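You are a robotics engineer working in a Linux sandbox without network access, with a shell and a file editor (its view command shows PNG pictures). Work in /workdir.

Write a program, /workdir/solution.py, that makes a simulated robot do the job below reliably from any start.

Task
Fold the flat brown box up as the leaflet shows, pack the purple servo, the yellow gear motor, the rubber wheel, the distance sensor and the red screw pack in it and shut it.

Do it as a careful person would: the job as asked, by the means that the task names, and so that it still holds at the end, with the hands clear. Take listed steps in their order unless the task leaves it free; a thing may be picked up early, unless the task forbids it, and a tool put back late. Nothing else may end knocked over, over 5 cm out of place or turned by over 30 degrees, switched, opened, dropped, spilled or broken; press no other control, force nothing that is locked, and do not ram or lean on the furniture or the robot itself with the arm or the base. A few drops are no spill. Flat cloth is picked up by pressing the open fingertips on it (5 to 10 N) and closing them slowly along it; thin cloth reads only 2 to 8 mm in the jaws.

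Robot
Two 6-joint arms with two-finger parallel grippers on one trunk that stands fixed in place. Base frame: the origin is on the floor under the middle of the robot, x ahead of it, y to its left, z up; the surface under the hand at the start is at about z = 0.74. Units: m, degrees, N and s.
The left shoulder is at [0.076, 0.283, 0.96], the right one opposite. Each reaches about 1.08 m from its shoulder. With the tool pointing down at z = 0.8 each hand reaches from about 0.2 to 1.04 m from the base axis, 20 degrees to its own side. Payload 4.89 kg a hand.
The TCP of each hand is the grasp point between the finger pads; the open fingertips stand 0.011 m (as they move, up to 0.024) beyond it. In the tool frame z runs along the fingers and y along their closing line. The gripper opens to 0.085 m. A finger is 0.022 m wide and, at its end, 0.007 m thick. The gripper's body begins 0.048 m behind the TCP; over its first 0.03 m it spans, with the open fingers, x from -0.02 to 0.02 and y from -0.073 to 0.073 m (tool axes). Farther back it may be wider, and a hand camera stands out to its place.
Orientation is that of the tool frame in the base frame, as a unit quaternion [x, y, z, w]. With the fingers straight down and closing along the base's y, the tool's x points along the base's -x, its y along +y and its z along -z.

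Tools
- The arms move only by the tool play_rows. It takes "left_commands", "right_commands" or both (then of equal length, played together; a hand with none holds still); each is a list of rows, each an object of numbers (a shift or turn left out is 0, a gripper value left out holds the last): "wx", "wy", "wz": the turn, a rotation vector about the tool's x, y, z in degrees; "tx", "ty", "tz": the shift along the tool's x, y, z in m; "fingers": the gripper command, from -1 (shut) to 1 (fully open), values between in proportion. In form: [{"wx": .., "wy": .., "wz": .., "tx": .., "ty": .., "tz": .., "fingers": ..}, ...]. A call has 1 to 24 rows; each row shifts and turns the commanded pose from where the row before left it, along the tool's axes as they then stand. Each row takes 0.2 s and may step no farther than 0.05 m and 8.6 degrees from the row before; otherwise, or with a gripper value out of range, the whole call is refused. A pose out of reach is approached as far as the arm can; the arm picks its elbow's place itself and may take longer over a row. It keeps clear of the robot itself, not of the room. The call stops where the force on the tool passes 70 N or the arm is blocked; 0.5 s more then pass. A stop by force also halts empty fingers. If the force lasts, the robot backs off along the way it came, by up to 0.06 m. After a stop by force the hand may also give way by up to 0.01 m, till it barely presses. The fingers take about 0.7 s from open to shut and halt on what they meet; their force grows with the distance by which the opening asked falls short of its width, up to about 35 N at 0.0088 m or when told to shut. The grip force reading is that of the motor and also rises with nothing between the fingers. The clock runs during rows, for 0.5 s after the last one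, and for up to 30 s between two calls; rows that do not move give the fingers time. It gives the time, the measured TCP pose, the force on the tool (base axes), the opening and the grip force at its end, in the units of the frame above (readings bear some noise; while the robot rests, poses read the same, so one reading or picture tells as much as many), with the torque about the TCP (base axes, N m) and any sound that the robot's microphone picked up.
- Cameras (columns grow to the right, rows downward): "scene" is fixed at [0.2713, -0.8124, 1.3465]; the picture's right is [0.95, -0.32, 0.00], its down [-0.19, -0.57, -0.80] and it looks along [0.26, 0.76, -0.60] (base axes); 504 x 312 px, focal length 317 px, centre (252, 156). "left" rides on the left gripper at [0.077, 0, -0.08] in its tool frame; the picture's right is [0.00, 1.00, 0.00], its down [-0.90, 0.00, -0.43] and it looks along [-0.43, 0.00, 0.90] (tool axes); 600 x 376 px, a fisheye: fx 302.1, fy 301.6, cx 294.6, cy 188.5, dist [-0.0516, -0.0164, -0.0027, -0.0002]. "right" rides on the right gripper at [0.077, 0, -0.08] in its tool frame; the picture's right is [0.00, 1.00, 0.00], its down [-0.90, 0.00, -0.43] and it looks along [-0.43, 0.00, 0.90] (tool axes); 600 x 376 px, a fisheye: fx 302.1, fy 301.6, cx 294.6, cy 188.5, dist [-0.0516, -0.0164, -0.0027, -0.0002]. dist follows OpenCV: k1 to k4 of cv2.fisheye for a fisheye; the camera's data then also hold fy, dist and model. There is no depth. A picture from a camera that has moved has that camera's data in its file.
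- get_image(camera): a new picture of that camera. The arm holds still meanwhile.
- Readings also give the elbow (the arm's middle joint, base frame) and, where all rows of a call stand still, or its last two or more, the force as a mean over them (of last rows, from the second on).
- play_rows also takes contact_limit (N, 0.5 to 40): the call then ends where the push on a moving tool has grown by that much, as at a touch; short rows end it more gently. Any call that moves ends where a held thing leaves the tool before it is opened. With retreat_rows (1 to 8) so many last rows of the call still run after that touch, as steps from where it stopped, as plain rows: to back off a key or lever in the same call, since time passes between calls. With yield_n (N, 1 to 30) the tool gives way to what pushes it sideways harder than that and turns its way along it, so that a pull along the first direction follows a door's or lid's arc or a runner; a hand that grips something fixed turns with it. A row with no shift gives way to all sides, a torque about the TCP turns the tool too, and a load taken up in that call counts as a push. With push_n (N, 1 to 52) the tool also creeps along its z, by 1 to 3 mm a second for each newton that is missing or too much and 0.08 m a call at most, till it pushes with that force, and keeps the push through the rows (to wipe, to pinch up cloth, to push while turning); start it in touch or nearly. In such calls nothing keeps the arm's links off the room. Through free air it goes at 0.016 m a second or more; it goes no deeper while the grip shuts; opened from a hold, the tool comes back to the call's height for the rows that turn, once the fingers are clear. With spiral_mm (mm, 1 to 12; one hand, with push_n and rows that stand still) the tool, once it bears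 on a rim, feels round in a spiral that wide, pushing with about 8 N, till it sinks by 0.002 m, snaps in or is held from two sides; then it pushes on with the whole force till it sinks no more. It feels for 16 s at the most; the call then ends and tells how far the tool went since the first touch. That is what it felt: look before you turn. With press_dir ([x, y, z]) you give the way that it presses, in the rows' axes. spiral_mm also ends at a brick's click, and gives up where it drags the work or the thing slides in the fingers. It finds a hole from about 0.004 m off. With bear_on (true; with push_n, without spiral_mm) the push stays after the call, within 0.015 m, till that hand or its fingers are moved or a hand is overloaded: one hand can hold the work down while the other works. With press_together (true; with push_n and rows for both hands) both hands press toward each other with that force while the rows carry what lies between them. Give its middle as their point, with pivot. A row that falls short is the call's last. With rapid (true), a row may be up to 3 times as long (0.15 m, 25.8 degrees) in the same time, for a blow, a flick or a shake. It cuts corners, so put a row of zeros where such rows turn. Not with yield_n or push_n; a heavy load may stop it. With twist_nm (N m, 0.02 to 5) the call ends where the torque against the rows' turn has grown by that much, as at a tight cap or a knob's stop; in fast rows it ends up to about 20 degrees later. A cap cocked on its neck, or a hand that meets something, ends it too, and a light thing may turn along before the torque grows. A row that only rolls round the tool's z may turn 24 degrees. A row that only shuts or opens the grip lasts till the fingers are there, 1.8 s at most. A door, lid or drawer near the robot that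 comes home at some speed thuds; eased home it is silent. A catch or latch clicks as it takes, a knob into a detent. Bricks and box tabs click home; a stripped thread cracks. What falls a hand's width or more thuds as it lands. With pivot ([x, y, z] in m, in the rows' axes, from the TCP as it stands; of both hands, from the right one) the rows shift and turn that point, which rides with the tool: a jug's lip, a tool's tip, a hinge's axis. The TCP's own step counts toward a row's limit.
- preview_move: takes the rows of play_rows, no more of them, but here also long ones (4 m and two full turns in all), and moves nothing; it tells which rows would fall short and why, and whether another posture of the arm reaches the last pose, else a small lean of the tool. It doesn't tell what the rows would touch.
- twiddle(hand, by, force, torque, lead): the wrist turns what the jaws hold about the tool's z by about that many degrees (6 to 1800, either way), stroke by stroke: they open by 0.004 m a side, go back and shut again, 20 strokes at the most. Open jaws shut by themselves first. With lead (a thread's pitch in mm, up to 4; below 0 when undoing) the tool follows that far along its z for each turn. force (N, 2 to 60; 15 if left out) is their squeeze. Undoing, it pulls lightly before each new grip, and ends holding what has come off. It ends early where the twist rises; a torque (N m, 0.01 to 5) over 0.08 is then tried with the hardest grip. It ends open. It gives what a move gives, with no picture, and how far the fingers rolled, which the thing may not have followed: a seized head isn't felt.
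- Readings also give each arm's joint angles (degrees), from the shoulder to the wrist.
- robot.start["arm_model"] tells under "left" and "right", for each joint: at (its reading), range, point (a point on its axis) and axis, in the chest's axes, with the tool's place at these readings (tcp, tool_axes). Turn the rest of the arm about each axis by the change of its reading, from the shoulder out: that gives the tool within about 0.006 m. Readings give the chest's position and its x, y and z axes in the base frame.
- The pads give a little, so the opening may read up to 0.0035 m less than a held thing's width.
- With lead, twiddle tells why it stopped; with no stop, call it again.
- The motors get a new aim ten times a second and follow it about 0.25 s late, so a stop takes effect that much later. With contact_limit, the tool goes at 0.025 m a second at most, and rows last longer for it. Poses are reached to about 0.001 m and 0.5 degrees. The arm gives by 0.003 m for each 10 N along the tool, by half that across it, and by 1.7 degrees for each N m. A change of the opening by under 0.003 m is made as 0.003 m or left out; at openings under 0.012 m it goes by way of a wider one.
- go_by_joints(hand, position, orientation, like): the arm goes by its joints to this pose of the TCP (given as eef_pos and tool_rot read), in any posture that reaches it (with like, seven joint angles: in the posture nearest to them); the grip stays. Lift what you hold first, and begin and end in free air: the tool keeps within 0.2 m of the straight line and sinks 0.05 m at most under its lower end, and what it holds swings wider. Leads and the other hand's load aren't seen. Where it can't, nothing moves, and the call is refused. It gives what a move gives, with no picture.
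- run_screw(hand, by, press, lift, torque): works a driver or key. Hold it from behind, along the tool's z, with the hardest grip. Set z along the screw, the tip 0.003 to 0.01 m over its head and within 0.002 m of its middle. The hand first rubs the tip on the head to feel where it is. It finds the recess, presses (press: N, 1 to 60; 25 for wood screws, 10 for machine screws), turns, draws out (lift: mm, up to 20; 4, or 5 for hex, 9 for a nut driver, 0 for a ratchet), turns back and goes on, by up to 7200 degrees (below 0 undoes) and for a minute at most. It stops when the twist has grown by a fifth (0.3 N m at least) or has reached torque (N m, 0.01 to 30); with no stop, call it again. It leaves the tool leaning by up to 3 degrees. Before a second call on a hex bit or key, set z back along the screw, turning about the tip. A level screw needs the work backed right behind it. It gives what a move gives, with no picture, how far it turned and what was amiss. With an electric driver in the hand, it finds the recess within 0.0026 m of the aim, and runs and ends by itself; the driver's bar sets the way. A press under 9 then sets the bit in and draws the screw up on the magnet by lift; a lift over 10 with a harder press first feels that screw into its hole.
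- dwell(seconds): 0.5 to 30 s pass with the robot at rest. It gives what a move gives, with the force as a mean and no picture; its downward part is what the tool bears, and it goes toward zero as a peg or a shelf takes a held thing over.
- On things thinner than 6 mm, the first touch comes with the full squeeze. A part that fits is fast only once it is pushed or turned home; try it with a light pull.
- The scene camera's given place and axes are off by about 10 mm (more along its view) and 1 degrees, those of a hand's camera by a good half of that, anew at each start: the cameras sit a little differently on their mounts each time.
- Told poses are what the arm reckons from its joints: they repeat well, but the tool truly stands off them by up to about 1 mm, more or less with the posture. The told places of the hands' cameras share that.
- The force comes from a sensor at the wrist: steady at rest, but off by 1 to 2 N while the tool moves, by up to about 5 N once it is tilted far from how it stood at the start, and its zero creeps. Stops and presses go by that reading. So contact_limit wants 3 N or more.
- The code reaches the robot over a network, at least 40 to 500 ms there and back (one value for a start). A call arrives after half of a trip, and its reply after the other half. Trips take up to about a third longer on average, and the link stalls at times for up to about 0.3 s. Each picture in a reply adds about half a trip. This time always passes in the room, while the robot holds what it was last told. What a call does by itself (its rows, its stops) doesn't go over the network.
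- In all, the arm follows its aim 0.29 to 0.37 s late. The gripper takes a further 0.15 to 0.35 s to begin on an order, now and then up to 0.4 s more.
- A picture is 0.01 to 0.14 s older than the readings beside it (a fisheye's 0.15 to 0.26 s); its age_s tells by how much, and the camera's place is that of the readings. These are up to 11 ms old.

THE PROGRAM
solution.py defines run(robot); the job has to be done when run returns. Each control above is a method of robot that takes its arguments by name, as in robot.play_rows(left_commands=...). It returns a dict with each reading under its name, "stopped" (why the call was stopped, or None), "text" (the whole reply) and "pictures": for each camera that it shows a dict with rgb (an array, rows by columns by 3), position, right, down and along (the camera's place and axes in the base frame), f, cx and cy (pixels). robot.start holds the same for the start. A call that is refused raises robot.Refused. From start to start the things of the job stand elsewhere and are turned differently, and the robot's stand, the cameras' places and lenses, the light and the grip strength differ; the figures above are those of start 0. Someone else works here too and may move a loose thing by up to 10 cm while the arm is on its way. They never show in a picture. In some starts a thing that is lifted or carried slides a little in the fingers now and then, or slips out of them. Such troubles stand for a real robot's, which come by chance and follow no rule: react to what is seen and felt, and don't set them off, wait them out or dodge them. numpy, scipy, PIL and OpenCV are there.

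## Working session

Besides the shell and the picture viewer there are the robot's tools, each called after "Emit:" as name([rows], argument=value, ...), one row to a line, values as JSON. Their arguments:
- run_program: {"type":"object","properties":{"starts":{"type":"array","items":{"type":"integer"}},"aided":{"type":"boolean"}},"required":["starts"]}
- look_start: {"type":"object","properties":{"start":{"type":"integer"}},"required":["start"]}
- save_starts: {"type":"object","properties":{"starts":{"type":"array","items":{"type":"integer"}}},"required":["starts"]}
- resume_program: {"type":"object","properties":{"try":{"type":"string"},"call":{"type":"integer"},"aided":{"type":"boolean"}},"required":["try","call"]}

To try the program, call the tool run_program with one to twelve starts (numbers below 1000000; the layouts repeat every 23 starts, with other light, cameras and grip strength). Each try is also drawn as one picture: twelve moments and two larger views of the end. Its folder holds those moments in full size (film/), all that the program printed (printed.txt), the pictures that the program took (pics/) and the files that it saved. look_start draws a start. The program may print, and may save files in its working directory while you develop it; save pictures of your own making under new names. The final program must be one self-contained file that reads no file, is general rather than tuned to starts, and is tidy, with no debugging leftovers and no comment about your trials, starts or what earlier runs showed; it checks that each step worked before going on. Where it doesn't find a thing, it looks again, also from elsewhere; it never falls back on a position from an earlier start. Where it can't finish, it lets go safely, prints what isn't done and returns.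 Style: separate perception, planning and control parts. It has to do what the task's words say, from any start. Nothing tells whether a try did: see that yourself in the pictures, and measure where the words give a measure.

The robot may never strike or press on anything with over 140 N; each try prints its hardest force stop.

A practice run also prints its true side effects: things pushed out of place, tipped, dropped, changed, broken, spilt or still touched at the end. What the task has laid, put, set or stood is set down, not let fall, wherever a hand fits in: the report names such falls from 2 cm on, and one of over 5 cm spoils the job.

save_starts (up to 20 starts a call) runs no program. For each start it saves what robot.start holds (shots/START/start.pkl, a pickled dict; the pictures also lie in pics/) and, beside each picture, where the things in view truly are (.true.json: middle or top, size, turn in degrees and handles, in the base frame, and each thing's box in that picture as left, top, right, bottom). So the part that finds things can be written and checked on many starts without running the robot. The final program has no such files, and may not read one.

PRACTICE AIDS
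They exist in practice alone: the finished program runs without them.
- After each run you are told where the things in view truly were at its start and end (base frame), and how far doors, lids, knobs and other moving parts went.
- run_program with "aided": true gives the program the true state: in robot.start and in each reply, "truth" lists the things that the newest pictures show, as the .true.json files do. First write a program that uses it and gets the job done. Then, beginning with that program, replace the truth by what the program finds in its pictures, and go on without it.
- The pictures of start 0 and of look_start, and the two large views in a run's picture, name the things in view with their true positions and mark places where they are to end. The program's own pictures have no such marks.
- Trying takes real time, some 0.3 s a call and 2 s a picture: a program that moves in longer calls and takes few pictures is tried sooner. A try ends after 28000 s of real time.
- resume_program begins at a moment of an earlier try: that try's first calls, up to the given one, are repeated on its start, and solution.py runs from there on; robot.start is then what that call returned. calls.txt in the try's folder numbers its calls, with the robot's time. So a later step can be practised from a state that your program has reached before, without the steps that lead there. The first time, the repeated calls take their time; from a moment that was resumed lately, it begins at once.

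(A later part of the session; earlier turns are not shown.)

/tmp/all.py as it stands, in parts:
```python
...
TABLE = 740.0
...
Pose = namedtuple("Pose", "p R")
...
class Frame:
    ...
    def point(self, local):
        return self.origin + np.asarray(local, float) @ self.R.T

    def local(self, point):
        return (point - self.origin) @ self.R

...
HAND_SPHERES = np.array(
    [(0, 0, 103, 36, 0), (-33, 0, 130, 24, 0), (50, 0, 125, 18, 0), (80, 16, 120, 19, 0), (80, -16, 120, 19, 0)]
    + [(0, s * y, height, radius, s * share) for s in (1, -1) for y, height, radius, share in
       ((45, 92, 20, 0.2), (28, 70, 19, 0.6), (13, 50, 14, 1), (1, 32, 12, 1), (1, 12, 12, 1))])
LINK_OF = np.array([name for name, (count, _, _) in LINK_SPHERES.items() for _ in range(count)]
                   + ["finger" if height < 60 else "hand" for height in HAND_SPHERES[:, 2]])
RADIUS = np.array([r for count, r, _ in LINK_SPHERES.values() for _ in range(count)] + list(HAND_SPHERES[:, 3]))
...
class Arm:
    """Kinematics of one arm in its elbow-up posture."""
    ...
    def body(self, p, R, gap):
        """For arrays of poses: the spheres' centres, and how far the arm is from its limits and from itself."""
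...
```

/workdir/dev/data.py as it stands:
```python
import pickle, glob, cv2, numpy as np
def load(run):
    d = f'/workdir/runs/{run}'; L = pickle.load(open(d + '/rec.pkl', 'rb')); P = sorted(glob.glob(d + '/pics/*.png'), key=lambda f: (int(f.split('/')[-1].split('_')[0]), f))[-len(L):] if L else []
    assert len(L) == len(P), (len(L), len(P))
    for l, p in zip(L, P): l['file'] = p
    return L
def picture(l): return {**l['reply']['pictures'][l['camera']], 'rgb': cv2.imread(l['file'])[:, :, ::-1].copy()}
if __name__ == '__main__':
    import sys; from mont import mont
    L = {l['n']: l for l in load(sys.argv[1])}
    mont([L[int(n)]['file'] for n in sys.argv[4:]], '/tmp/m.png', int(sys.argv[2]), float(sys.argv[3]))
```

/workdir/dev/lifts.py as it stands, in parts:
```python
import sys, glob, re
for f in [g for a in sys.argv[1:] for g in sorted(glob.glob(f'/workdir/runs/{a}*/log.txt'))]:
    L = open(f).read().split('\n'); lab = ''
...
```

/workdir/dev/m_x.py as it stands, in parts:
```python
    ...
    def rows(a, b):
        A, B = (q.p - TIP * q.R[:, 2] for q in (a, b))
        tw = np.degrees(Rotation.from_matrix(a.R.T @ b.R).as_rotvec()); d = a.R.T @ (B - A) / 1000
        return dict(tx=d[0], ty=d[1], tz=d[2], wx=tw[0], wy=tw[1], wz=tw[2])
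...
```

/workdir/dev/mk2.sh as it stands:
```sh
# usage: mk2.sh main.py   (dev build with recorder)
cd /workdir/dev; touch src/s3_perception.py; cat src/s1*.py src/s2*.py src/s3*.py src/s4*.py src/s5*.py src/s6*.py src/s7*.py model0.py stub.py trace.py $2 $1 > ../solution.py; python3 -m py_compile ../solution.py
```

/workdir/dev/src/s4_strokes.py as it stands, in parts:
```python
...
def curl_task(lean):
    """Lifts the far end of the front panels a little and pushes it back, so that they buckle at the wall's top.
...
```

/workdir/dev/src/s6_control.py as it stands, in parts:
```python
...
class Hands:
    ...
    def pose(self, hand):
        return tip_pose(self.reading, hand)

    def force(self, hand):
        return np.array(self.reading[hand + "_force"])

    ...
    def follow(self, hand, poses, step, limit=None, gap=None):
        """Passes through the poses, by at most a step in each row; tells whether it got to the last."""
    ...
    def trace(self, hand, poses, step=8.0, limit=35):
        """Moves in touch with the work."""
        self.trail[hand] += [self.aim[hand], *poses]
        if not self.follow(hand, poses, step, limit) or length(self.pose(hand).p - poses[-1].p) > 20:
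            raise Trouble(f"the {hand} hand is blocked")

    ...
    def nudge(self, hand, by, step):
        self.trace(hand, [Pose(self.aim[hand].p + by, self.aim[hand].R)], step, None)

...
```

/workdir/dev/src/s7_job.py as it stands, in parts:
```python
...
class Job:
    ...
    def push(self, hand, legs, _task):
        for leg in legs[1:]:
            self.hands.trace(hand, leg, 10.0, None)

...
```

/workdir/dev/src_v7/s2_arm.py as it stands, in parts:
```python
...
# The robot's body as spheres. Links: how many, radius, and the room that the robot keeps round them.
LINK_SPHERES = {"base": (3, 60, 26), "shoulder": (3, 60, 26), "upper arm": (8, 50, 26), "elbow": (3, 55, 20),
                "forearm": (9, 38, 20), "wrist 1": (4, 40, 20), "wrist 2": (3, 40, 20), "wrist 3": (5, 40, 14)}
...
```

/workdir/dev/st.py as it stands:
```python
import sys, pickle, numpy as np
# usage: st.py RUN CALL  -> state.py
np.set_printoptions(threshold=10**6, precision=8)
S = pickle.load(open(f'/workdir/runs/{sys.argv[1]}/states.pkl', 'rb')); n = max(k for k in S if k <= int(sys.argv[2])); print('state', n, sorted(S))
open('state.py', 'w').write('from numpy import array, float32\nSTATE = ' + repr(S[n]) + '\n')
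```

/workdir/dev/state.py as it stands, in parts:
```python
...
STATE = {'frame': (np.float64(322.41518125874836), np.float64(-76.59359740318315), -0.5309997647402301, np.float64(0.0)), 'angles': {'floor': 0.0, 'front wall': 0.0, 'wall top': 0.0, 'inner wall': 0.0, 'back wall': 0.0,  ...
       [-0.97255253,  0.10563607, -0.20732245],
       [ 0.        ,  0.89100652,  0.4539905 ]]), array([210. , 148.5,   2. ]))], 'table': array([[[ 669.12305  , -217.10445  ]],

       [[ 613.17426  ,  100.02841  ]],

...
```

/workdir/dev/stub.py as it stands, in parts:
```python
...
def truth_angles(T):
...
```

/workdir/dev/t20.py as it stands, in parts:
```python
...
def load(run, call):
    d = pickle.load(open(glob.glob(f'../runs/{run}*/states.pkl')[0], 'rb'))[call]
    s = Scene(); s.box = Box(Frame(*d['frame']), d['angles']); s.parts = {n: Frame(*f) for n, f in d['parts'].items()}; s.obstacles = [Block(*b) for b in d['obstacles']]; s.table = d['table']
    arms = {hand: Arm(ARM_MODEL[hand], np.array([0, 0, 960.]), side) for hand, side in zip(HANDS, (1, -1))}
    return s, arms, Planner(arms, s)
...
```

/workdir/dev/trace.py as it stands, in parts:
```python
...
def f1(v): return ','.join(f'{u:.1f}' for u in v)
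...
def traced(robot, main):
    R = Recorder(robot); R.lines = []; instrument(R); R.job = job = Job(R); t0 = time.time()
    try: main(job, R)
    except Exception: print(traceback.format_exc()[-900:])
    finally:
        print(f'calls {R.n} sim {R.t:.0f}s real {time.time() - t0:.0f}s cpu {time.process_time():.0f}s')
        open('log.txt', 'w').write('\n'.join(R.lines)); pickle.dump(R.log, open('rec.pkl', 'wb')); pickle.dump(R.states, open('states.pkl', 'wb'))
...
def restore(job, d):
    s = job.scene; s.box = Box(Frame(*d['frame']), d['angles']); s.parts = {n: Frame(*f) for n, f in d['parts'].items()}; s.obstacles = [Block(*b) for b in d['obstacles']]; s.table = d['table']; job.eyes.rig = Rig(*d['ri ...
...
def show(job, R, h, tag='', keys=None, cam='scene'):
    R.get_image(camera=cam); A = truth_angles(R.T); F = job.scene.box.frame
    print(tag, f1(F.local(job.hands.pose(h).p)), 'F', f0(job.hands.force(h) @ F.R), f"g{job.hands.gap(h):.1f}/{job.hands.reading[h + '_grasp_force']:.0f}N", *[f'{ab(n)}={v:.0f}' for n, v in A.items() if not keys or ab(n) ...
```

View /tmp/m.png

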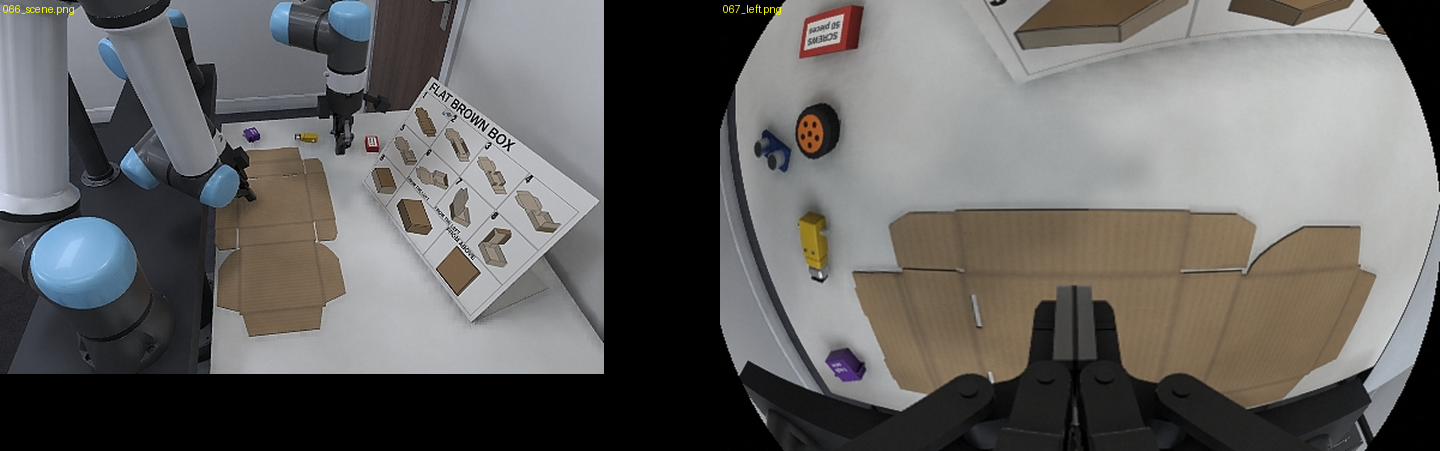

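Emit:
resume_program(try="062_start148", call=42)

```text
start 148: the program ran to its end; ended at 140 s after 264 calls; force stops 0; side effects: none; picture: runs/064_start148/film.png
truly, at the start (base frame, m): flat brown box middle [0.322, -0.077, 0.741], turned 179.0 degrees; purple servo middle [0.274, 0.184, 0.75], turned 111.0 degrees; flat brown box inside top [0.322, -0.078, 0.743], turned 179.0 degrees; yellow gear motor middle [0.432, 0.153, 0.749], turned 166.0 degrees; rubber wheel middle [0.536, 0.118, 0.749], turned -12.0 degrees; distance sensor middle [0.527, 0.188, 0.749], turned 56.0 degrees; red screw pack middle [0.612, 0.099, 0.749], turned 82.0 degrees; box leaflet middle [0.699, -0.22, 0.873], turned -74.0 degrees; flat brown box left side middle [0.436, -0.078, 0.741], turned to -0.0 degrees (shut 90.0, open 0.0); flat brown box left back ear middle [0.434, -0.19, 0.741], turned to 0.0 degrees (shut 90.0, open 0.0); door lever middle [0.922, 0.461, 1.021], turned to -0.0 degrees (shut 0.0, open 40.0); flat brown box left front ear middle [0.436, 0.035, 0.741], turned to -0.0 degrees (shut 90.0, open 0.0); flat brown box left lid wing middle [0.423, -0.302, 0.741], turned to 0.0 degrees (shut 90.0, open 0.0); flat brown box back wall middle [0.321, -0.19, 0.741], turned to -0.0 degrees (shut 90.0, open 0.0); flat brown box front wall middle [0.323, 0.037, 0.741], turned to -0.0 degrees (shut 90.0, open 0.0); flat brown box lid middle [0.32, -0.298, 0.741], turned to 0.0 degrees (shut 90.0, open 0.0)
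truly, at the end (base frame, m): flat brown box middle [0.322, -0.077, 0.741], turned 179.0 degrees; purple servo middle [0.274, 0.184, 0.75], turned 111.0 degrees; flat brown box inside top [0.322, -0.078, 0.743], turned 179.0 degrees; yellow gear motor middle [0.432, 0.153, 0.749], turned 166.0 degrees; rubber wheel middle [0.536, 0.118, 0.749], turned -12.0 degrees; distance sensor middle [0.527, 0.188, 0.749], turned 56.0 degrees; red screw pack middle [0.612, 0.099, 0.749], turned 82.0 degrees; flat brown box front wall middle [0.323, 0.037, 0.741], turned to -0.0 degrees (shut 90.0, open 0.0); flat brown box left side middle [0.436, -0.078, 0.741], turned to -0.0 degrees (shut 90.0, open 0.0); flat brown box right side middle [0.209, -0.076, 0.741], turned to -0.0 degrees (shut 90.0, open 0.0); flat brown box wall top middle [0.324, 0.066, 0.741], turned to -0.0 degrees (shut 90.0, open 0.0); flat brown box back wall middle [0.321, -0.19, 0.741], turned to -0.0 degrees (shut 90.0, open 0.0); flat brown box left front ear middle [0.436, 0.035, 0.741], turned to -0.0 degrees (shut 90.0, open 0.0); flat brown box right front ear middle [0.21, 0.037, 0.741], turned to -0.0 degrees (shut 90.0, open 0.0); flat brown box inner wall middle [0.324, 0.096, 0.741], turned to -0.0 degrees (shut 90.0, open 0.0); flat brown box left back ear middle [0.434, -0.19, 0.741], turned to 0.0 degrees (shut 90.0, open 0.0)
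truly, parts that move: flat brown box left side turns from 90 (shut) to 0 (open) degrees: -0 at the start, -0 to -0 on the way, -0 at the end; flat brown box left back ear turns from 90 (shut) to 0 (open) degrees: 0 at the start, 0 to 0 on the way, 0 at the end; door lever turns from 0 (shut) to 40 (open) degrees: -0 at the start, -0 to -0 on the way, -0 at the end; flat brown box left front ear turns from 90 (shut) to 0 (open) degrees: -0 at the start, -0 to -0 on the way, -0 at the end; flat brown box left lid wing turns from 90 (shut) to 0 (open) degrees: 0 at the start, 0 to 0 on the way, 0 at the end; flat brown box back wall turns from 90 (shut) to 0 (open) degrees: -0 at the start, -0 to -0 on the way, -0 at the end; flat brown box front wall turns from 90 (shut) to 0 (open) degrees: -0 at the start, -0 to -0 on the way, -0 at the end; flat brown box lid turns from 90 (shut) to 0 (open) degrees: 0 at the start, 0 to 0 on the way, 0 at the end
calls 4 sim 96s real 60s cpu 1s
```

```bash
cd /workdir/dev && export OMP_NUM_THREADS=1 && cat > t21.py <<'EOF'
from t20 import *
import re, collections
out, model = pickle.load(open('../runs/064_start148/probe.pkl', 'rb'))
arm = Arm(model['right'], np.array([0, 0, 960.]), -1); print(arm.base)
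print(collections.Counter(re.sub(r'[-\d.]+', '#', t)[:95] for _, t in out).most_common(6))
hit, free = [], []
for hi, t in out:
    p, R = hi
    m = re.search(r"row 2: the arm would meet the robot's body; short by ([\d.]+) m and ([\d.]+)", t)
    if m and 'row 1' not in t: hit.append(arm.body(p - (200 - 1000 * float(m[1])) * Z, R, 0)[0])
    elif 'every row' in t: free.append(arm.body(p - 200 * Z, R, 0)[0])
hit, free = np.array(hit), np.array(free); print(len(hit), len(free))
mov = ~np.isin(LINK_OF, ['base', 'shoulder', 'upper arm'])
def dist(C, front, top):
    d = np.hypot(np.maximum(C[:, mov, 0] - front, 0), np.maximum(C[:, mov, 2] - top, 0)) - RADIUS[mov]
    return d.min(1), LINK_OF[mov][d.argmin(1)]
for front in (120, 140, 150, 160, 170, 180):
    for top in (850, 860):
        d, l = dist(hit, front, top); f, lf = dist(free, front, top)
        print(front, top, {str(n): (len(v), round(v.min()), round(np.median(v)), round(v.max())) for n in sorted(set(l)) for v in [d[l == n]]}, 'free', {str(n): round(f[lf == n].min()) for n in sorted(set(lf))})
EOF
python3 t21.py
```

```text
[  60. -420.  960.]
[('every row is in reach', 111), ("right hand would fall short: row # (row #: the arm would meet the robot's body; short by # m an", 103), ('right hand would fall short: row #, # (row #: the arm would meet the other arm; short by # m an', 30), ('right hand would fall short: row # (row #: the arm would meet the other arm; short by # m and #', 14), ("right hand would fall short: row #, # (row #: the arm would meet the robot's body; short by # m", 2)]
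103 111
120 850 {'hand': (69, -20, -15, 33), 'wrist 2': (33, -37, -8, 33), 'wrist 3': (1, 8, 8, 8)} free {'hand': -19, 'wrist 2': -33, 'wrist 3': -4}
120 860 {'hand': (66, -30, -17, 33), 'wrist 2': (36, -40, -13, 33), 'wrist 3': (1, 0, 0, 0)} free {'hand': -19, 'wrist 2': -40, 'wrist 3': -9}
140 850 {'hand': (76, -32, -19, 15), 'wrist 2': (26, -37, -22, 13), 'wrist 3': (1, -4, -4, -4)} free {'hand': -19, 'wrist 2': -33, 'wrist 3': -17}
140 860 {'hand': (72, -35, -19, 15), 'wrist 1': (1, -40, -40, -40), 'wrist 2': (28, -40, -27, 13), 'wrist 3': (2, -19, -15, -10)} free {'hand': -19, 'wrist 2': -40, 'wrist 3': -26}
150 850 {'hand': (78, -33, -19, 5), 'wrist 2': (24, -39, -29, 3), 'wrist 3': (1, -13, -13, -13)} free {'hand': -19, 'wrist 2': -33, 'wrist 3': -21}
150 860 {'hand': (73, -36, -19, 5), 'wrist 1': (1, -40, -40, -40), 'wrist 2': (26, -40, -30, 3), 'wrist 3': (3, -25, -20, -17)} free {'hand': -19, 'wrist 2': -40, 'wrist 3': -29}
160 850 {'finger': (1, -14, -14, -14), 'hand': (75, -35, -19, -5), 'wrist 2': (24, -39, -34, -7), 'wrist 3': (3, -22, -21, -20)} free {'hand': -19, 'wrist 2': -33, 'wrist 3': -31}
160 860 {'hand': (76, -36, -20, -5), 'wrist 1': (2, -40, -40, -40), 'wrist 2': (22, -40, -38, -7), 'wrist 3': (3, -31, -30, -26)} free {'hand': -19, 'wrist 2': -40, 'wrist 3': -31}
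170 850 {'finger': (1, -14, -14, -14), 'hand': (78, -36, -20, -15), 'wrist 2': (22, -39, -35, -14), 'wrist 3': (2, -24, -24, -24)} free {'hand': -25, 'wrist 2': -33, 'wrist 3': -40}
170 860 {'hand': (74, -36, -20, -15), 'wrist 1': (3, -40, -40, -40), 'wrist 2': (21, -40, -40, -17), 'wrist 3': (5, -34, -31, -20)} free {'hand': -19, 'wrist 2': -40, 'wrist 3': -40}
180 850 {'finger': (1, -14, -14, -14), 'hand': (78, -36, -20, -19), 'wrist 2': (21, -39, -35, -14), 'wrist 3': (3, -33, -25, -25)} free {'hand': -35, 'wrist 2': -33, 'wrist 3': -40}
180 860 {'hand': (76, -36, -27, -19), 'wrist 1': (4, -40, -40, -40), 'wrist 2': (18, -40, -40, -24), 'wrist 3': (5, -35, -29, -25)} free {'hand': -35, 'wrist 2': -40, 'wrist 3': -40}
```

```bash
cd /workdir/dev && export OMP_NUM_THREADS=1 && cat >> t21.py <<'EOF'
print('-----')
L2 = LINK_OF.astype('U10').copy(); n0 = len(L2) - len(HAND_SPHERES); L2[n0 + 2:n0 + 5] = 'camera'; L2[n0 + 5:][HAND_SPHERES[5:, 2] >= 60] = 'knuckle'
names = ['wrist 1', 'wrist 2', 'wrist 3', 'hand', 'knuckle', 'camera']
def D(C, x):
    m = np.array([x[2 + names.index(l)] if l in names else -99 for l in L2]); u, v = C[..., 0] - x[0], C[..., 2] - x[1]
    d = np.hypot(np.maximum(u, 0), np.maximum(v, 0)) + np.minimum(np.maximum(u, v), 0) - RADIUS - m
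    return d.min(1), L2[d.argmin(1)]
best = None
for seed in range(30):
    rng = np.random.default_rng(seed); x0 = np.r_[rng.uniform(100, 170), rng.uniform(760, 860), rng.uniform(0, 40, 5), rng.uniform(-40, 20)]
    r = least_squares(lambda x: np.r_[D(hit, x)[0], np.minimum(D(free, x)[0], 0)], x0, loss='soft_l1', f_scale=2)
    if best is None or r.cost < best.cost: best = r
print(best.cost, best.x, names); d, l = D(hit, best.x); print({str(n): (len(v), round(v.min()), round(np.median(v)), round(v.max())) for n in sorted(set(l)) for v in [d[l == n]]}); print(np.sort(D(free, best.x)[0])[:10])
EOF
python3 t21.py | sed -n '/-----/,$p'
```

```text
-----
458.4753354448027 [151.4 793.5  30.6  21.    9.6   3.9  12.8   1.6] ['wrist 1', 'wrist 2', 'wrist 3', 'hand', 'knuckle', 'camera']
{'camera': (44, -7, 0, 7), 'knuckle': (38, -4, 0, 31), 'wrist 1': (11, -6, -1, 18), 'wrist 2': (10, -3, 0, 2)}
[-1.7 -1.6 -0.9  0.3  0.7  0.7  2.6  3.   3.8  4.8]
```

```bash
cd /workdir/dev && export OMP_NUM_THREADS=1; python3 data.py 062_start146 3 0.85 184 185 186 207 208 209 213 214 215; ls *.py | tr '\n' ' '; python3 - <<'EOF'
import data
exec(open('t20.py').read().split("def load")[0] + open('stub.py').read())
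for l in data.load('062_start146'):
    if 184 <= l['n'] <= 284: print(l['n'], l['camera'][0], {''.join(w[0] for w in k.split()): round(v) for k, v in truth_angles({t['name']: t for t in l['reply']['truth']}).items() if k in ('front wall', 'wall top', 'inner wall') or 'side' in k}, end='; ')
EOF
```

```text
ang.py base0.py base1.py body0.py caps0.py ctl.py data.py dbg1.py e1.py e10.py e11.py e12.py e13.py e14.py e15.py e16.py e17.py e18.py e19.py e2.py e20.py e21.py e22.py e23.py e3.py e4.py e5.py e6.py e7.py e8.py e9.py ed.py exp.py feas.py fitc.py it.py kin.py lay.py lid0.py lifts.py m_all.py m_sur.py m_truth.py m_x.py mock.py model0.py mont.py off.py p0_head.py prior.py prior_t.py st.py state.py stub.py t1.py t10.py t11.py t12.py t13.py t14.py t2.py t20.py t21.py t3.py t4.py t5.py t6.py t7.py t8.py t9.py trace.py vis0.py 184 s {'iw': 49, 'ns': 82, 'wt': 11, 'fs': 80}; 185 l {'iw': 49, 'ns': 82, 'wt': 11, 'fs': 80}; 186 r {'iw': 49, 'ns': 82, 'wt': 11, 'fs': 80}; 189 s {'iw': 49, 'ns': 82, 'fs': 80, 'wt': 11, 'fw': 0}; 190 l {'iw': 49, 'ns': 82, 'fs': 80, 'wt': 11, 'fw': 0}; 191 r {'iw': 49, 'ns': 82, 'fs': 80, 'wt': 11, 'fw': 0}; 207 s {'iw': 49, 'wt': 15, 'fw': 47, 'ns': 76, 'fs': 75}; 208 l {'iw': 49, 'wt': 15, 'fw': 47, 'ns': 76, 'fs': 75}; 209 r {'iw': 49, 'wt': 15, 'fw': 47, 'ns': 76, 'fs': 75}; 213 s {'iw': 49, 'wt': 15, 'fw': 47, 'fs': 75}; 214 l {'iw': 49, 'wt': 15, 'fw': 47, 'fs': 75}; 215 r {'iw': 49, 'wt': 15, 'fw': 47, 'fs': 75, 'ns': 76}; 243 s {'iw': 55, 'wt': 17, 'fw': 50, 'ns': 82, 'fs': 79}; 246 l {'iw': 55, 'fs': 79}; 247 r {'iw': 55, 'fs': 79}; 250 l {'fs': 79, 'iw': 55, 'wt': 17, 'fw': 50}; 251 r {'fs': 79, 'iw': 55, 'wt': 17, 'fw': 50}; 255 s {'iw': 55, 'wt': 17, 'fw': 50, 'fs': 79}; 256 l {'iw': 55, 'wt': 17, 'fw': 50, 'fs': 79}; 257 r {'iw': 55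, 'wt': 17, 'fw': 50, 'fs': 79, 'ns': 82}; 282 s {'iw': 71, 'wt': 28, 'fw': 51, 'ns': 84, 'fs': 80}; 283 l {'iw': 71, 'wt': 28, 'fw': 51, 'ns': 84}; 284 r {'iw': 71, 'wt': 28, 'fw': 51, 'ns': 84}; 
```

View /tmp/m.png

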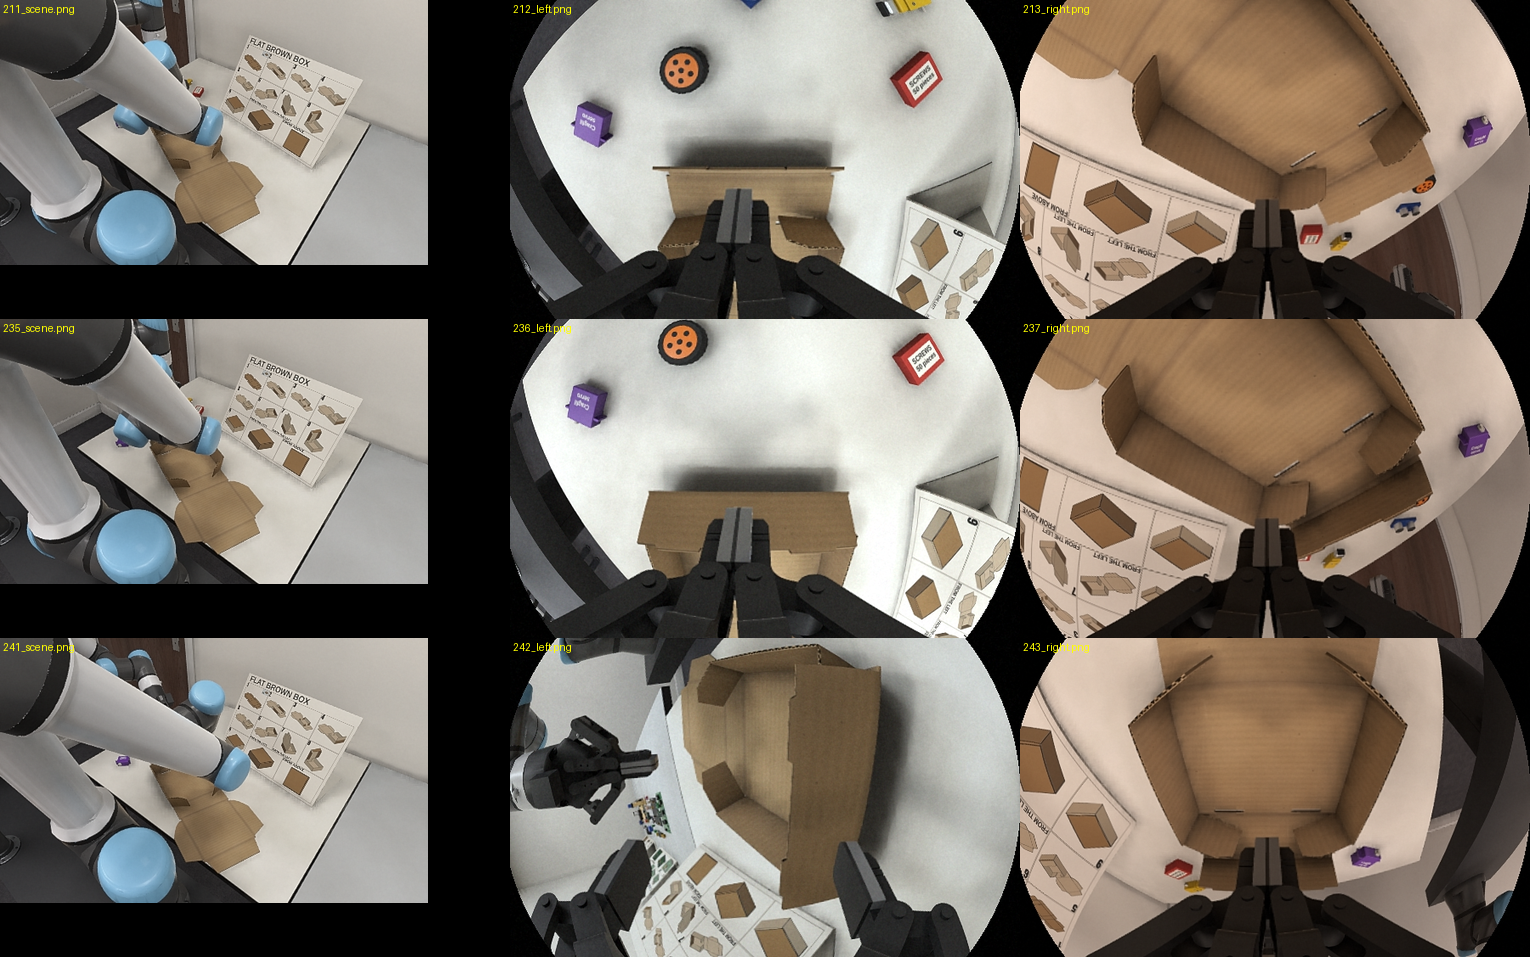

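```bash
cd /workdir/dev && export OMP_NUM_THREADS=1 && cat > t22.py <<'EOF'
import data, re, sys
exec(open('t20.py').read().split("def load")[0] + open('stub.py').read())
for d in sorted(sum((glob.glob(f'../runs/{r}*') for r in sys.argv[1:]), [])):
    L = open(d + '/log.txt').read().split('\n'); rec = pickle.load(open(d + '/rec.pkl', 'rb'))
    for i, l in enumerate(L):
        m = re.match(r'#(\d+) \d+s (BAD )?fw=\S+ wt=', l)
        if m:
            n = int(m[1]); T = {}
            for r in rec:
                if n - 2 <= r['n'] <= n + 6: T.update({t['name']: t for t in r['reply'].get('truth', [])})
            A = truth_angles(T); rows = [x.split() for x in L[i - 10:i - 5]]
            print(d[8:], ' | '.join(f'{x[3][x[3].index(",") + 1:]} F{x[5]}' for x in rows[1:4]), {k[:5]: round(A[k]) for k in ('front wall', 'wall top', 'inner wall') if k in A}, l.split()[-3:-1])
EOF
python3 t22.py 056 062
```

```text
056_start139 214.2,1.1 F0,0,1 | 207.8,0.0 F-1,20,2 | 176.7,72.4 F-1,5,1 {'front': 40, 'wall ': 21, 'inner': 2} ['fw=38/40', 'wt=26/21']
056_start139 214.5,62.3 F0,1,0 | 214.3,6.6 F-0,0,0 | 173.7,71.7 F-0,1,0 {'front': 42, 'wall ': 21, 'inner': 2} ['fw=40/42', 'wt=26/21']
056_start139 214.5,62.5 F-0,0,-0 | 213.9,10.1 F-0,-1,-0 | 172.9,74.7 F-0,-0,-1 {'front': 42, 'wall ': 22, 'inner': 2} ['fw=41/42', 'wt=26/22']
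056_start139 214.1,61.5 F0,0,0 | 214.1,6.6 F-0,0,1 | 172.8,71.4 F-0,1,0 {'front': 44, 'wall ': 23, 'inner': 2} ['fw=43/44', 'wt=27/23']
056_start140 213.8,-0.1 F-1,0,3 | 207.9,0.2 F1,23,8 | 176.6,71.5 F0,0,0 {'front': 0, 'wall ': 1, 'inner': -2} ['fw=0/0', 'wt=0/1']
056_start140 214.6,-0.2 F0,0,1 | 207.8,0.1 F-1,17,4 | 175.4,71.9 F-1,4,1 {'front': 6, 'wall ': 66, 'inner': 1} ['fw=5/6', 'wt=70/66']
056_start141 214.6,-0.3 F-0,0,-0 | 207.3,-0.1 F1,17,0 | 174.7,71.9 F1,3,-1 {'front': 8, 'wall ': 66, 'inner': 2} ['fw=7/8', 'wt=70/66']
056_start142 213.9,-1.1 F-0,-0,2 | 207.1,-0.8 F-3,16,2 | 174.8,71.8 F0,2,1 {'front': 39, 'wall ': 20, 'inner': 1} ['fw=37/39', 'wt=24/20']
056_start142 214.9,61.6 F0,-0,1 | 214.6,6.1 F-0,-0,1 | 173.6,70.9 F0,0,0 {'front': 41, 'wall ': 20, 'inner': 1} ['fw=40/41', 'wt=25/20']
056_start143 213.6,0.4 F0,0,0 | 207.2,0.3 F-0,21,1 | 176.6,72.2 F0,4,1 {'front': 6, 'wall ': 22, 'inner': 1} ['fw=13/6', 'wt=10/22']
056_start143 214.0,-0.2 F1,-0,2 | 201.3,0.0 F0,5,3 | 170.0,72.2 F-0,1,-1 {'front': 7, 'wall ': 65, 'inner': 4} ['fw=6/7', 'wt=71/65']
056_start156 213.8,0.2 F0,0,0 | 207.8,0.3 F0,20,3 | 176.0,72.3 F0,4,1 {'front': 38, 'wall ': 21, 'inner': 2} ['fw=37/38', 'wt=24/21']
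056_start156 214.2,62.5 F0,0,0 | 213.9,7.3 F0,1,0 | 173.2,72.3 F0,1,-0 {'front': 41, 'wall ': 21, 'inner': 2} ['fw=40/41', 'wt=25/21']
056_start156 213.7,62.4 F-0,-1,0 | 213.0,6.8 F-0,-1,0 | 172.6,72.0 F-0,-1,-1 {'front': 42, 'wall ': 21, 'inner': 2} ['fw=41/42', 'wt=25/21']
056_start156 214.3,61.6 F-0,0,0 | 214.3,7.0 F0,-0,1 | 172.9,71.4 F0,0,0 {'front': 44, 'wall ': 22, 'inner': 2} ['fw=42/44', 'wt=26/22']
062_start144 214.2,0.1 F2,1,2 | 208.0,0.3 F1,25,4 | 193.8,49.3 F1,7,1 {'front': 0, 'wall ': 59, 'inner': 14} ['fw=0/0', 'wt=72/59']
062_start145 213.0,0.2 F1,-0,4 | 208.4,0.3 F-1,23,7 | 193.1,48.9 F-0,7,1 {'front': 0, 'wall ': 68, 'inner': 2} ['fw=0/0', 'wt=70/68']
062_start146 214.3,0.1 F-2,-2,4 | 208.6,0.3 F-4,18,6 | 193.2,50.1 F-2,5,2 {'front': 0, 'wall ': 11, 'inner': 49} ['fw=0/0', 'wt=53/11']
062_start147 214.6,0.0 F1,-1,5 | 208.1,0.2 F-2,19,10 | 193.4,49.6 F0,7,2 {'front': 0, 'wall ': 58, 'inner': 14} ['fw=1/0', 'wt=70/58']
062_start149 213.8,0.0 F-3,2,5 | 208.0,0.2 F1,23,8 | 192.7,49.1 F-1,8,2 {'front': 0, 'wall ': 58, 'inner': 15} ['fw=0/0', 'wt=72/58']
062_start165 214.1,-0.5 F-2,-0,3 | 208.4,-0.2 F-2,20,6 | 193.2,48.6 F1,6,2 {'front': 0, 'wall ': 62, 'inner': 9} ['fw=0/0', 'wt=72/62']
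062_start179 214.5,-0.3 F1,1,3 | 207.3,0.1 F1,18,7 | 192.2,49.4 F1,6,2 {'front': 0, 'wall ': 55, 'inner': 16} ['fw=0/0', 'wt=71/55']
```

```bash
cd /workdir/dev && export OMP_NUM_THREADS=1 && python3 st.py 062_start146 163 && cat > m_x.py <<'EOF'
def main(job, R):
    restore(job, STATE); H = job.hands; h = 'left'; F = job.scene.box.frame
    H.aim[h] = Pose(H.pose(h).p * (1, 1, 0) + (TABLE - 1.5) * Z, H.pose(h).R)
    legs = job.legs(curl_task(0).strokes[0]); entry, arc, push, back = legs
    Rm = H.pose(h).R; arc = [Pose(p, Rm) for p, _ in arc]; push = [Pose(p, Rm) for p, _ in push]
    S = lambda t: show(job, R, h, t, 'fw wt iw', 'left')
    H.nudge(h, (arc[0].p - H.aim[h].p) * (X + Y), 2.0); inward = -F.R @ Y
    H.trace(h, [Pose(p - 1.9 * inward, r) for p, r in [H.aim[h], *arc[1:]]], 20.0, None); S('lift')
    a = H.aim[h]
    for s in (0.3, 0.6, 1): H.trace(h, [Pose(a.p + s * (push[0].p - a.p), Rm)], 10, None); S('p0')
    for s in (0.2, 0.4, 0.7, 1): H.trace(h, [Pose(push[0].p + s * (push[1].p - push[0].p), Rm)], 10, None); S('p1')
    for q in push[2:]: H.trace(h, [q], 10, None); S('p')
def run(robot): traced(robot, main)
EOF
sh mk2.sh m_x.py state.py
```

```text
state 163 [34, 58, 87, 106, 125, 144, 163, 186, 209, 284, 304, 323, 342, 361]
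```

Emit:
resume_program(try="062_start146", call=176, aided=true)

```text
start 146: the program ran to its end; ended at 360 s after 21 calls; force stops 0; side effects: spares is still touched; spares inner is still touched; picture: runs/065_start146/film.png
truly, at the start (base frame, m): flat brown box middle [0.439, -0.162, 0.741], turned 157.0 degrees; purple servo middle [0.355, 0.093, 0.75], turned 132.0 degrees; flat brown box inside top [0.439, -0.164, 0.743], turned 157.0 degrees; yellow gear motor middle [0.698, 0.088, 0.749], turned -170.0 degrees; rubber wheel middle [0.478, 0.092, 0.749], turned -9.0 degrees; distance sensor middle [0.554, 0.143, 0.749], turned -68.0 degrees; red screw pack middle [0.684, 0.007, 0.749], turned 21.0 degrees; box leaflet middle [0.713, -0.357, 0.873], turned -98.0 degrees; flat brown box left side middle [0.543, -0.207, 0.741], turned to -0.0 degrees (shut 90.0, open 0.0); flat brown box left back ear middle [0.498, -0.31, 0.741], turned to 0.0 degrees (shut 90.0, open 0.0); door lever middle [0.972, 0.411, 1.021], turned to -0.0 degrees (shut 0.0, open 40.0); flat brown box left front ear middle [0.588, -0.104, 0.741], turned to -0.0 degrees (shut 90.0, open 0.0); flat brown box left lid wing middle [0.444, -0.409, 0.741], turned to 0.0 degrees (shut 90.0, open 0.0); flat brown box back wall middle [0.394, -0.266, 0.741], turned to -0.0 degrees (shut 90.0, open 0.0); flat brown box front wall middle [0.484, -0.058, 0.741], turned to -0.0 degrees (shut 90.0, open 0.0); flat brown box wall top middle [0.496, -0.031, 0.741], turned to -0.0 degrees (shut 90.0, open 0.0)
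truly, at the end (base frame, m): flat brown box middle [0.432, -0.16, 0.741], turned 157.0 degrees; purple servo middle [0.355, 0.093, 0.75], turned 132.0 degrees; flat brown box inside top [0.431, -0.161, 0.743], turned 157.0 degrees; rubber wheel middle [0.478, 0.092, 0.749], turned -9.0 degrees; red screw pack middle [0.684, 0.007, 0.749], turned 21.0 degrees; flat brown box inner wall middle [0.481, -0.045, 0.764], turned to 90.3 degrees (shut 90.0, open 0.0); flat brown box front wall middle [0.476, -0.055, 0.741], turned to -0.0 degrees (shut 90.0, open 0.0); flat brown box wall top middle [0.487, -0.029, 0.744], turned to 47.3 degrees (shut 90.0, open 0.0); flat brown box left front ear middle [0.525, -0.101, 0.772], turned to 74.8 degrees (shut 90.0, open 0.0); flat brown box right front ear middle [0.411, -0.051, 0.771], turned to 72.6 degrees (shut 90.0, open 0.0); flat brown box back wall middle [0.387, -0.264, 0.741], turned to 0.2 degrees (shut 90.0, open 0.0); flat brown box right side middle [0.349, -0.124, 0.768], turned to 82.4 degrees (shut 90.0, open 0.0); flat brown box right back ear middle [0.331, -0.226, 0.771], turned to 53.9 degrees (shut 90.0, open 0.0); flat brown box left back ear middle [0.454, -0.277, 0.772], turned to 56.5 degrees (shut 90.0, open 0.0); flat brown box left side middle [0.516, -0.195, 0.768], turned to 80.1 degrees (shut 90.0, open 0.0); flat brown box lid middle [0.345, -0.363, 0.742], turned to -0.2 degrees (shut 90.0, open 0.0)
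truly, parts that move: flat brown box left side turns from 90 (shut) to 0 (open) degrees: -0 at the start, -0 to 151.6 on the way, 80.1 at the end; flat brown box left back ear turns from 90 (shut) to 0 (open) degrees: 0 at the start, -41.2 to 108.2 on the way, 56.5 at the end; door lever turns from 0 (shut) to 40 (open) degrees: -0 at the start, -0 to -0 on the way, -0 at the end; flat brown box left front ear turns from 90 (shut) to 0 (open) degrees: -0 at the start, -41.2 to 146 on the way, 74.8 at the end; flat brown box left lid wing turns from 90 (shut) to 0 (open) degrees: 0 at the start, 0 to 0 on the way, 0 at the end; flat brown box back wall turns from 90 (shut) to 0 (open) degrees: -0 at the start, -0 to 0.3 on the way, 0.2 at the end; flat brown box front wall turns from 90 (shut) to 0 (open) degrees: -0 at the start, -0.3 to 12.6 on the way, -0 at the end; flat brown box wall top turns from 90 (shut) to 0 (open) degrees: -0 at the start, -0 to 51.2 on the way, 47.3 at the end
lift 0.3,192.5,50.2 F -2,5,2 g0.0/16N iw=14 wt=16 fw=13
p0 0.3,192.5,50.2 F -2,5,2 g0.0/16N iw=14 wt=16 fw=13
p0 0.5,192.6,49.1 F -2,6,2 g0.0/16N iw=14 wt=18 fw=11
p0 0.3,192.2,49.0 F -1,6,3 g0.0/16N iw=14 wt=20 fw=10
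p1 0.4,181.3,49.6 F -1,4,4 g0.0/16N iw=16 wt=42 fw=-0
p1 0.4,172.8,53.5 F -2,9,14 g0.0/17N iw=16 wt=51 fw=-0
p1 0.3,155.0,56.3 F -5,3,20 g0.0/15N iw=47 wt=42 fw=-0
p1 0.4,138.5,53.6 F -3,-3,15 g0.0/16N iw=73 wt=36 fw=-0
p 0.5,120.1,45.4 F -0,1,2 g0.0/16N iw=86 wt=45 fw=-0
p -0.1,103.9,41.7 F -1,-0,2 g0.0/16N iw=90 wt=47 fw=-0
calls 21 sim 360s real 30s cpu 1s
```

```bash
cd /workdir/dev && export OMP_NUM_THREADS=1; python3 st.py 062_start149 32 && cat > m_x.py <<'EOF'
def main(job, R):
    restore(job, STATE); H = job.hands; h = 'right'; F = job.scene.box.frame; Rm = H.pose(h).R
    def P(a, z): return Pose(F.point([a, 0, z]), Rm)
    H.aim[h] = P(-158, 2.5)
    for step, depth, a0 in ((2, -1.0, -158), (1, -1.0, -158), (0.5, -1.0, -158), (2, -0.3, -158), (4, -1.0, -158), (2, -1.0, -154), (1, -2, -158), (2, -1.0, -158)):
        H.follow(h, [P(a0, 2.5)], 3); H.follow(h, [P(a0, depth)], 0.5); f = H.force(h) @ F.R
        ok = H.follow(h, [P(-144.5, depth)], step); print(step, depth, a0, ok, f1(f), f1(F.local(H.pose(h).p)), f1(H.force(h) @ F.R))
        H.follow(h, [Pose(H.pose(h).p - 3 * F.R @ X + Z, Rm), P(-158, 2.5)], 3)
def run(robot): traced(robot, main)
EOF
sh mk2.sh m_x.py state.py
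```

```text
state 32 [32, 111, 135, 154, 173, 192, 211, 235, 258, 289, 309, 328, 353, 377, 418, 441, 461, 482, 519, 537, 555, 573, 591, 621]
```

Emit:
resume_program(try="062_start149", call=45)

```text
start 149: the program ran to its end; ended at 139 s after 26 calls; force stops 9, the hardest at 70 N; side effects: none; picture: runs/066_start149/film.png
truly, at the start (base frame, m): flat brown box middle [0.4, -0.16, 0.741], turned -178.0 degrees; purple servo middle [0.317, 0.118, 0.75], turned -63.0 degrees; flat brown box inside top [0.4, -0.161, 0.743], turned -178.0 degrees; yellow gear motor middle [0.473, 0.101, 0.749], turned 174.0 degrees; rubber wheel middle [0.602, -0.039, 0.749], turned -151.0 degrees; distance sensor middle [0.46, 0.175, 0.749], turned -20.0 degrees; red screw pack middle [0.62, 0.137, 0.749], turned 42.0 degrees; flat brown box left side middle [0.513, -0.156, 0.741], turned to -0.0 degrees (shut 90.0, open 0.0); flat brown box left back ear middle [0.516, -0.268, 0.741], turned to 0.0 degrees (shut 90.0, open 0.0); flat brown box left front ear middle [0.509, -0.043, 0.741], turned to -0.0 degrees (shut 90.0, open 0.0); flat brown box back wall middle [0.404, -0.273, 0.741], turned to -0.0 degrees (shut 90.0, open 0.0); box leaflet middle [0.708, -0.365, 0.873], turned -76.0 degrees; flat brown box front wall middle [0.396, -0.046, 0.741], turned to -0.0 degrees (shut 90.0, open 0.0); flat brown box wall top middle [0.395, -0.016, 0.741], turned to -0.0 degrees (shut 90.0, open 0.0); flat brown box left lid wing middle [0.51, -0.381, 0.741], turned to 0.0 degrees (shut 90.0, open 0.0); flat brown box inner wall middle [0.394, 0.013, 0.741], turned to -0.0 degrees (shut 90.0, open 0.0)
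truly, at the end (base frame, m): flat brown box middle [0.403, -0.158, 0.741], turned -178.0 degrees; purple servo middle [0.317, 0.118, 0.75], turned -63.0 degrees; flat brown box inside top [0.403, -0.16, 0.743], turned -178.0 degrees; yellow gear motor middle [0.473, 0.101, 0.749], turned 174.0 degrees; rubber wheel middle [0.602, -0.039, 0.749], turned -151.0 degrees; distance sensor middle [0.46, 0.175, 0.749], turned -20.0 degrees; red screw pack middle [0.62, 0.137, 0.749], turned 42.0 degrees; flat brown box right side middle [0.289, -0.162, 0.742], turned to 0.0 degrees (shut 90.0, open 0.0); flat brown box left side middle [0.516, -0.155, 0.742], turned to 0.1 degrees (shut 90.0, open 0.0); flat brown box right back ear middle [0.293, -0.274, 0.742], turned to 0.0 degrees (shut 90.0, open 0.0); flat brown box front wall middle [0.399, -0.045, 0.742], turned to 0.0 degrees (shut 90.0, open 0.0); flat brown box left front ear middle [0.512, -0.042, 0.742], turned to 0.0 degrees (shut 90.0, open 0.0); flat brown box right front ear middle [0.286, -0.049, 0.742], turned to 0.0 degrees (shut 90.0, open 0.0); flat brown box back wall middle [0.406, -0.272, 0.742], turned to 0.0 degrees (shut 90.0, open 0.0); flat brown box left back ear middle [0.519, -0.267, 0.742], turned to 0.1 degrees (shut 90.0, open 0.0); flat brown box wall top middle [0.398, -0.015, 0.742], turned to -0.0 degrees (shut 90.0, open 0.0)
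truly, parts that move: flat brown box left side turns from 90 (shut) to 0 (open) degrees: -0 at the start, -0 to 0.1 on the way, 0.1 at the end; flat brown box left back ear turns from 90 (shut) to 0 (open) degrees: 0 at the start, 0 to 0.1 on the way, 0.1 at the end; flat brown box left front ear turns from 90 (shut) to 0 (open) degrees: -0 at the start, -0 to -0 on the way, 0 at the end; flat brown box back wall turns from 90 (shut) to 0 (open) degrees: -0 at the start, -0 to 0.1 on the way, 0 at the end; flat brown box front wall turns from 90 (shut) to 0 (open) degrees: -0 at the start, -0 to -0 on the way, 0 at the end; flat brown box wall top turns from 90 (shut) to 0 (open) degrees: -0 at the start, -0 to -0 on the way, -0 at the end; flat brown box left lid wing turns from 90 (shut) to 0 (open) degrees: 0 at the start, 0 to 0 on the way, 0 at the end; flat brown box inner wall turns from 90 (shut) to 0 (open) degrees: -0 at the start, -0 to -0 on the way, -0 at the end
  2 r 8r -154.0,0.2,0.0 F -0,0,-0 g0.0 stopped in row 4 (rig stopped in row 4 (right hand): the force on the tool passed its limit 
2 -1.0 -158 False 1.2,-0.3,2.2 -154.0,0.2,0.0 -0.1,0.0,-0.3
  5 r 15r -157.4,-0.4,1.1 F -2,-1,1 g0.0 stopped in row 4 (r stopped in row 4 (right hand): the force on the tool passed its limit 
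1 -1.0 -158 False -0.7,-0.2,2.4 -157.4,-0.4,1.1 -1.7,-0.8,0.9
  8 r 24r -157.3,0.5,0.1 F 0,-1,-0 g0.0 stopped in row 5 (ri stopped in row 5 (right hand): the force on the tool passed its limit 
0.5 -1.0 -158 False -1.1,-0.7,6.3 -157.3,0.5,0.1 0.4,-0.5,-0.2
  9 r 4r -158.1,0.1,0.9 F -0,0,-1 g0.0 stopped in row 1 (rig stopped in row 1 (right hand): the force on the tool passed its limit 
  12 r 8r -155.9,0.3,0.0 F 2,1,1 g0.0 stopped in row 3 (righ stopped in row 3 (right hand): the force on the tool passed its limit 
2 -0.3 -158 False -0.8,-0.4,2.8 -155.9,0.3,0.0 1.7,0.5,0.8
  15 r 5r -150.5,0.1,-0.1 F 0,-0,1 g0.0 stopped in row 4 (ri stopped in row 4 (right hand): the force on the tool passed its limit 
4 -1.0 -158 False -0.9,-0.6,3.3 -150.5,0.1,-0.1 0.5,-0.3,0.9
  19 r 6r -152.6,-0.4,0.0 F 0,0,0 g0.0 stopped in row 4 (rig stopped in row 4 (right hand): the force on the tool passed its limit 
2 -1.0 -154 False -0.5,-0.5,3.1 -152.6,-0.4,0.0 0.1,0.2,0.2
  22 r 15r -154.9,0.4,-0.2 F 0,0,-0 g0.0 stopped in row 6 (r stopped in row 6 (right hand): the force on the tool passed its limit 
1 -2 -158 False 1.9,1.0,5.3 -154.9,0.4,-0.2 0.4,0.5,-0.2
  25 r 8r -154.3,0.7,-0.1 F 0,0,1 g0.0 stopped in row 4 (rig stopped in row 4 (right hand): the force on the tool passed its limit 
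2 -1.0 -158 False -0.8,-0.6,2.8 -154.3,0.7,-0.1 0.0,0.3,1.2
calls 26 sim 139s real 52s cpu 1s
```

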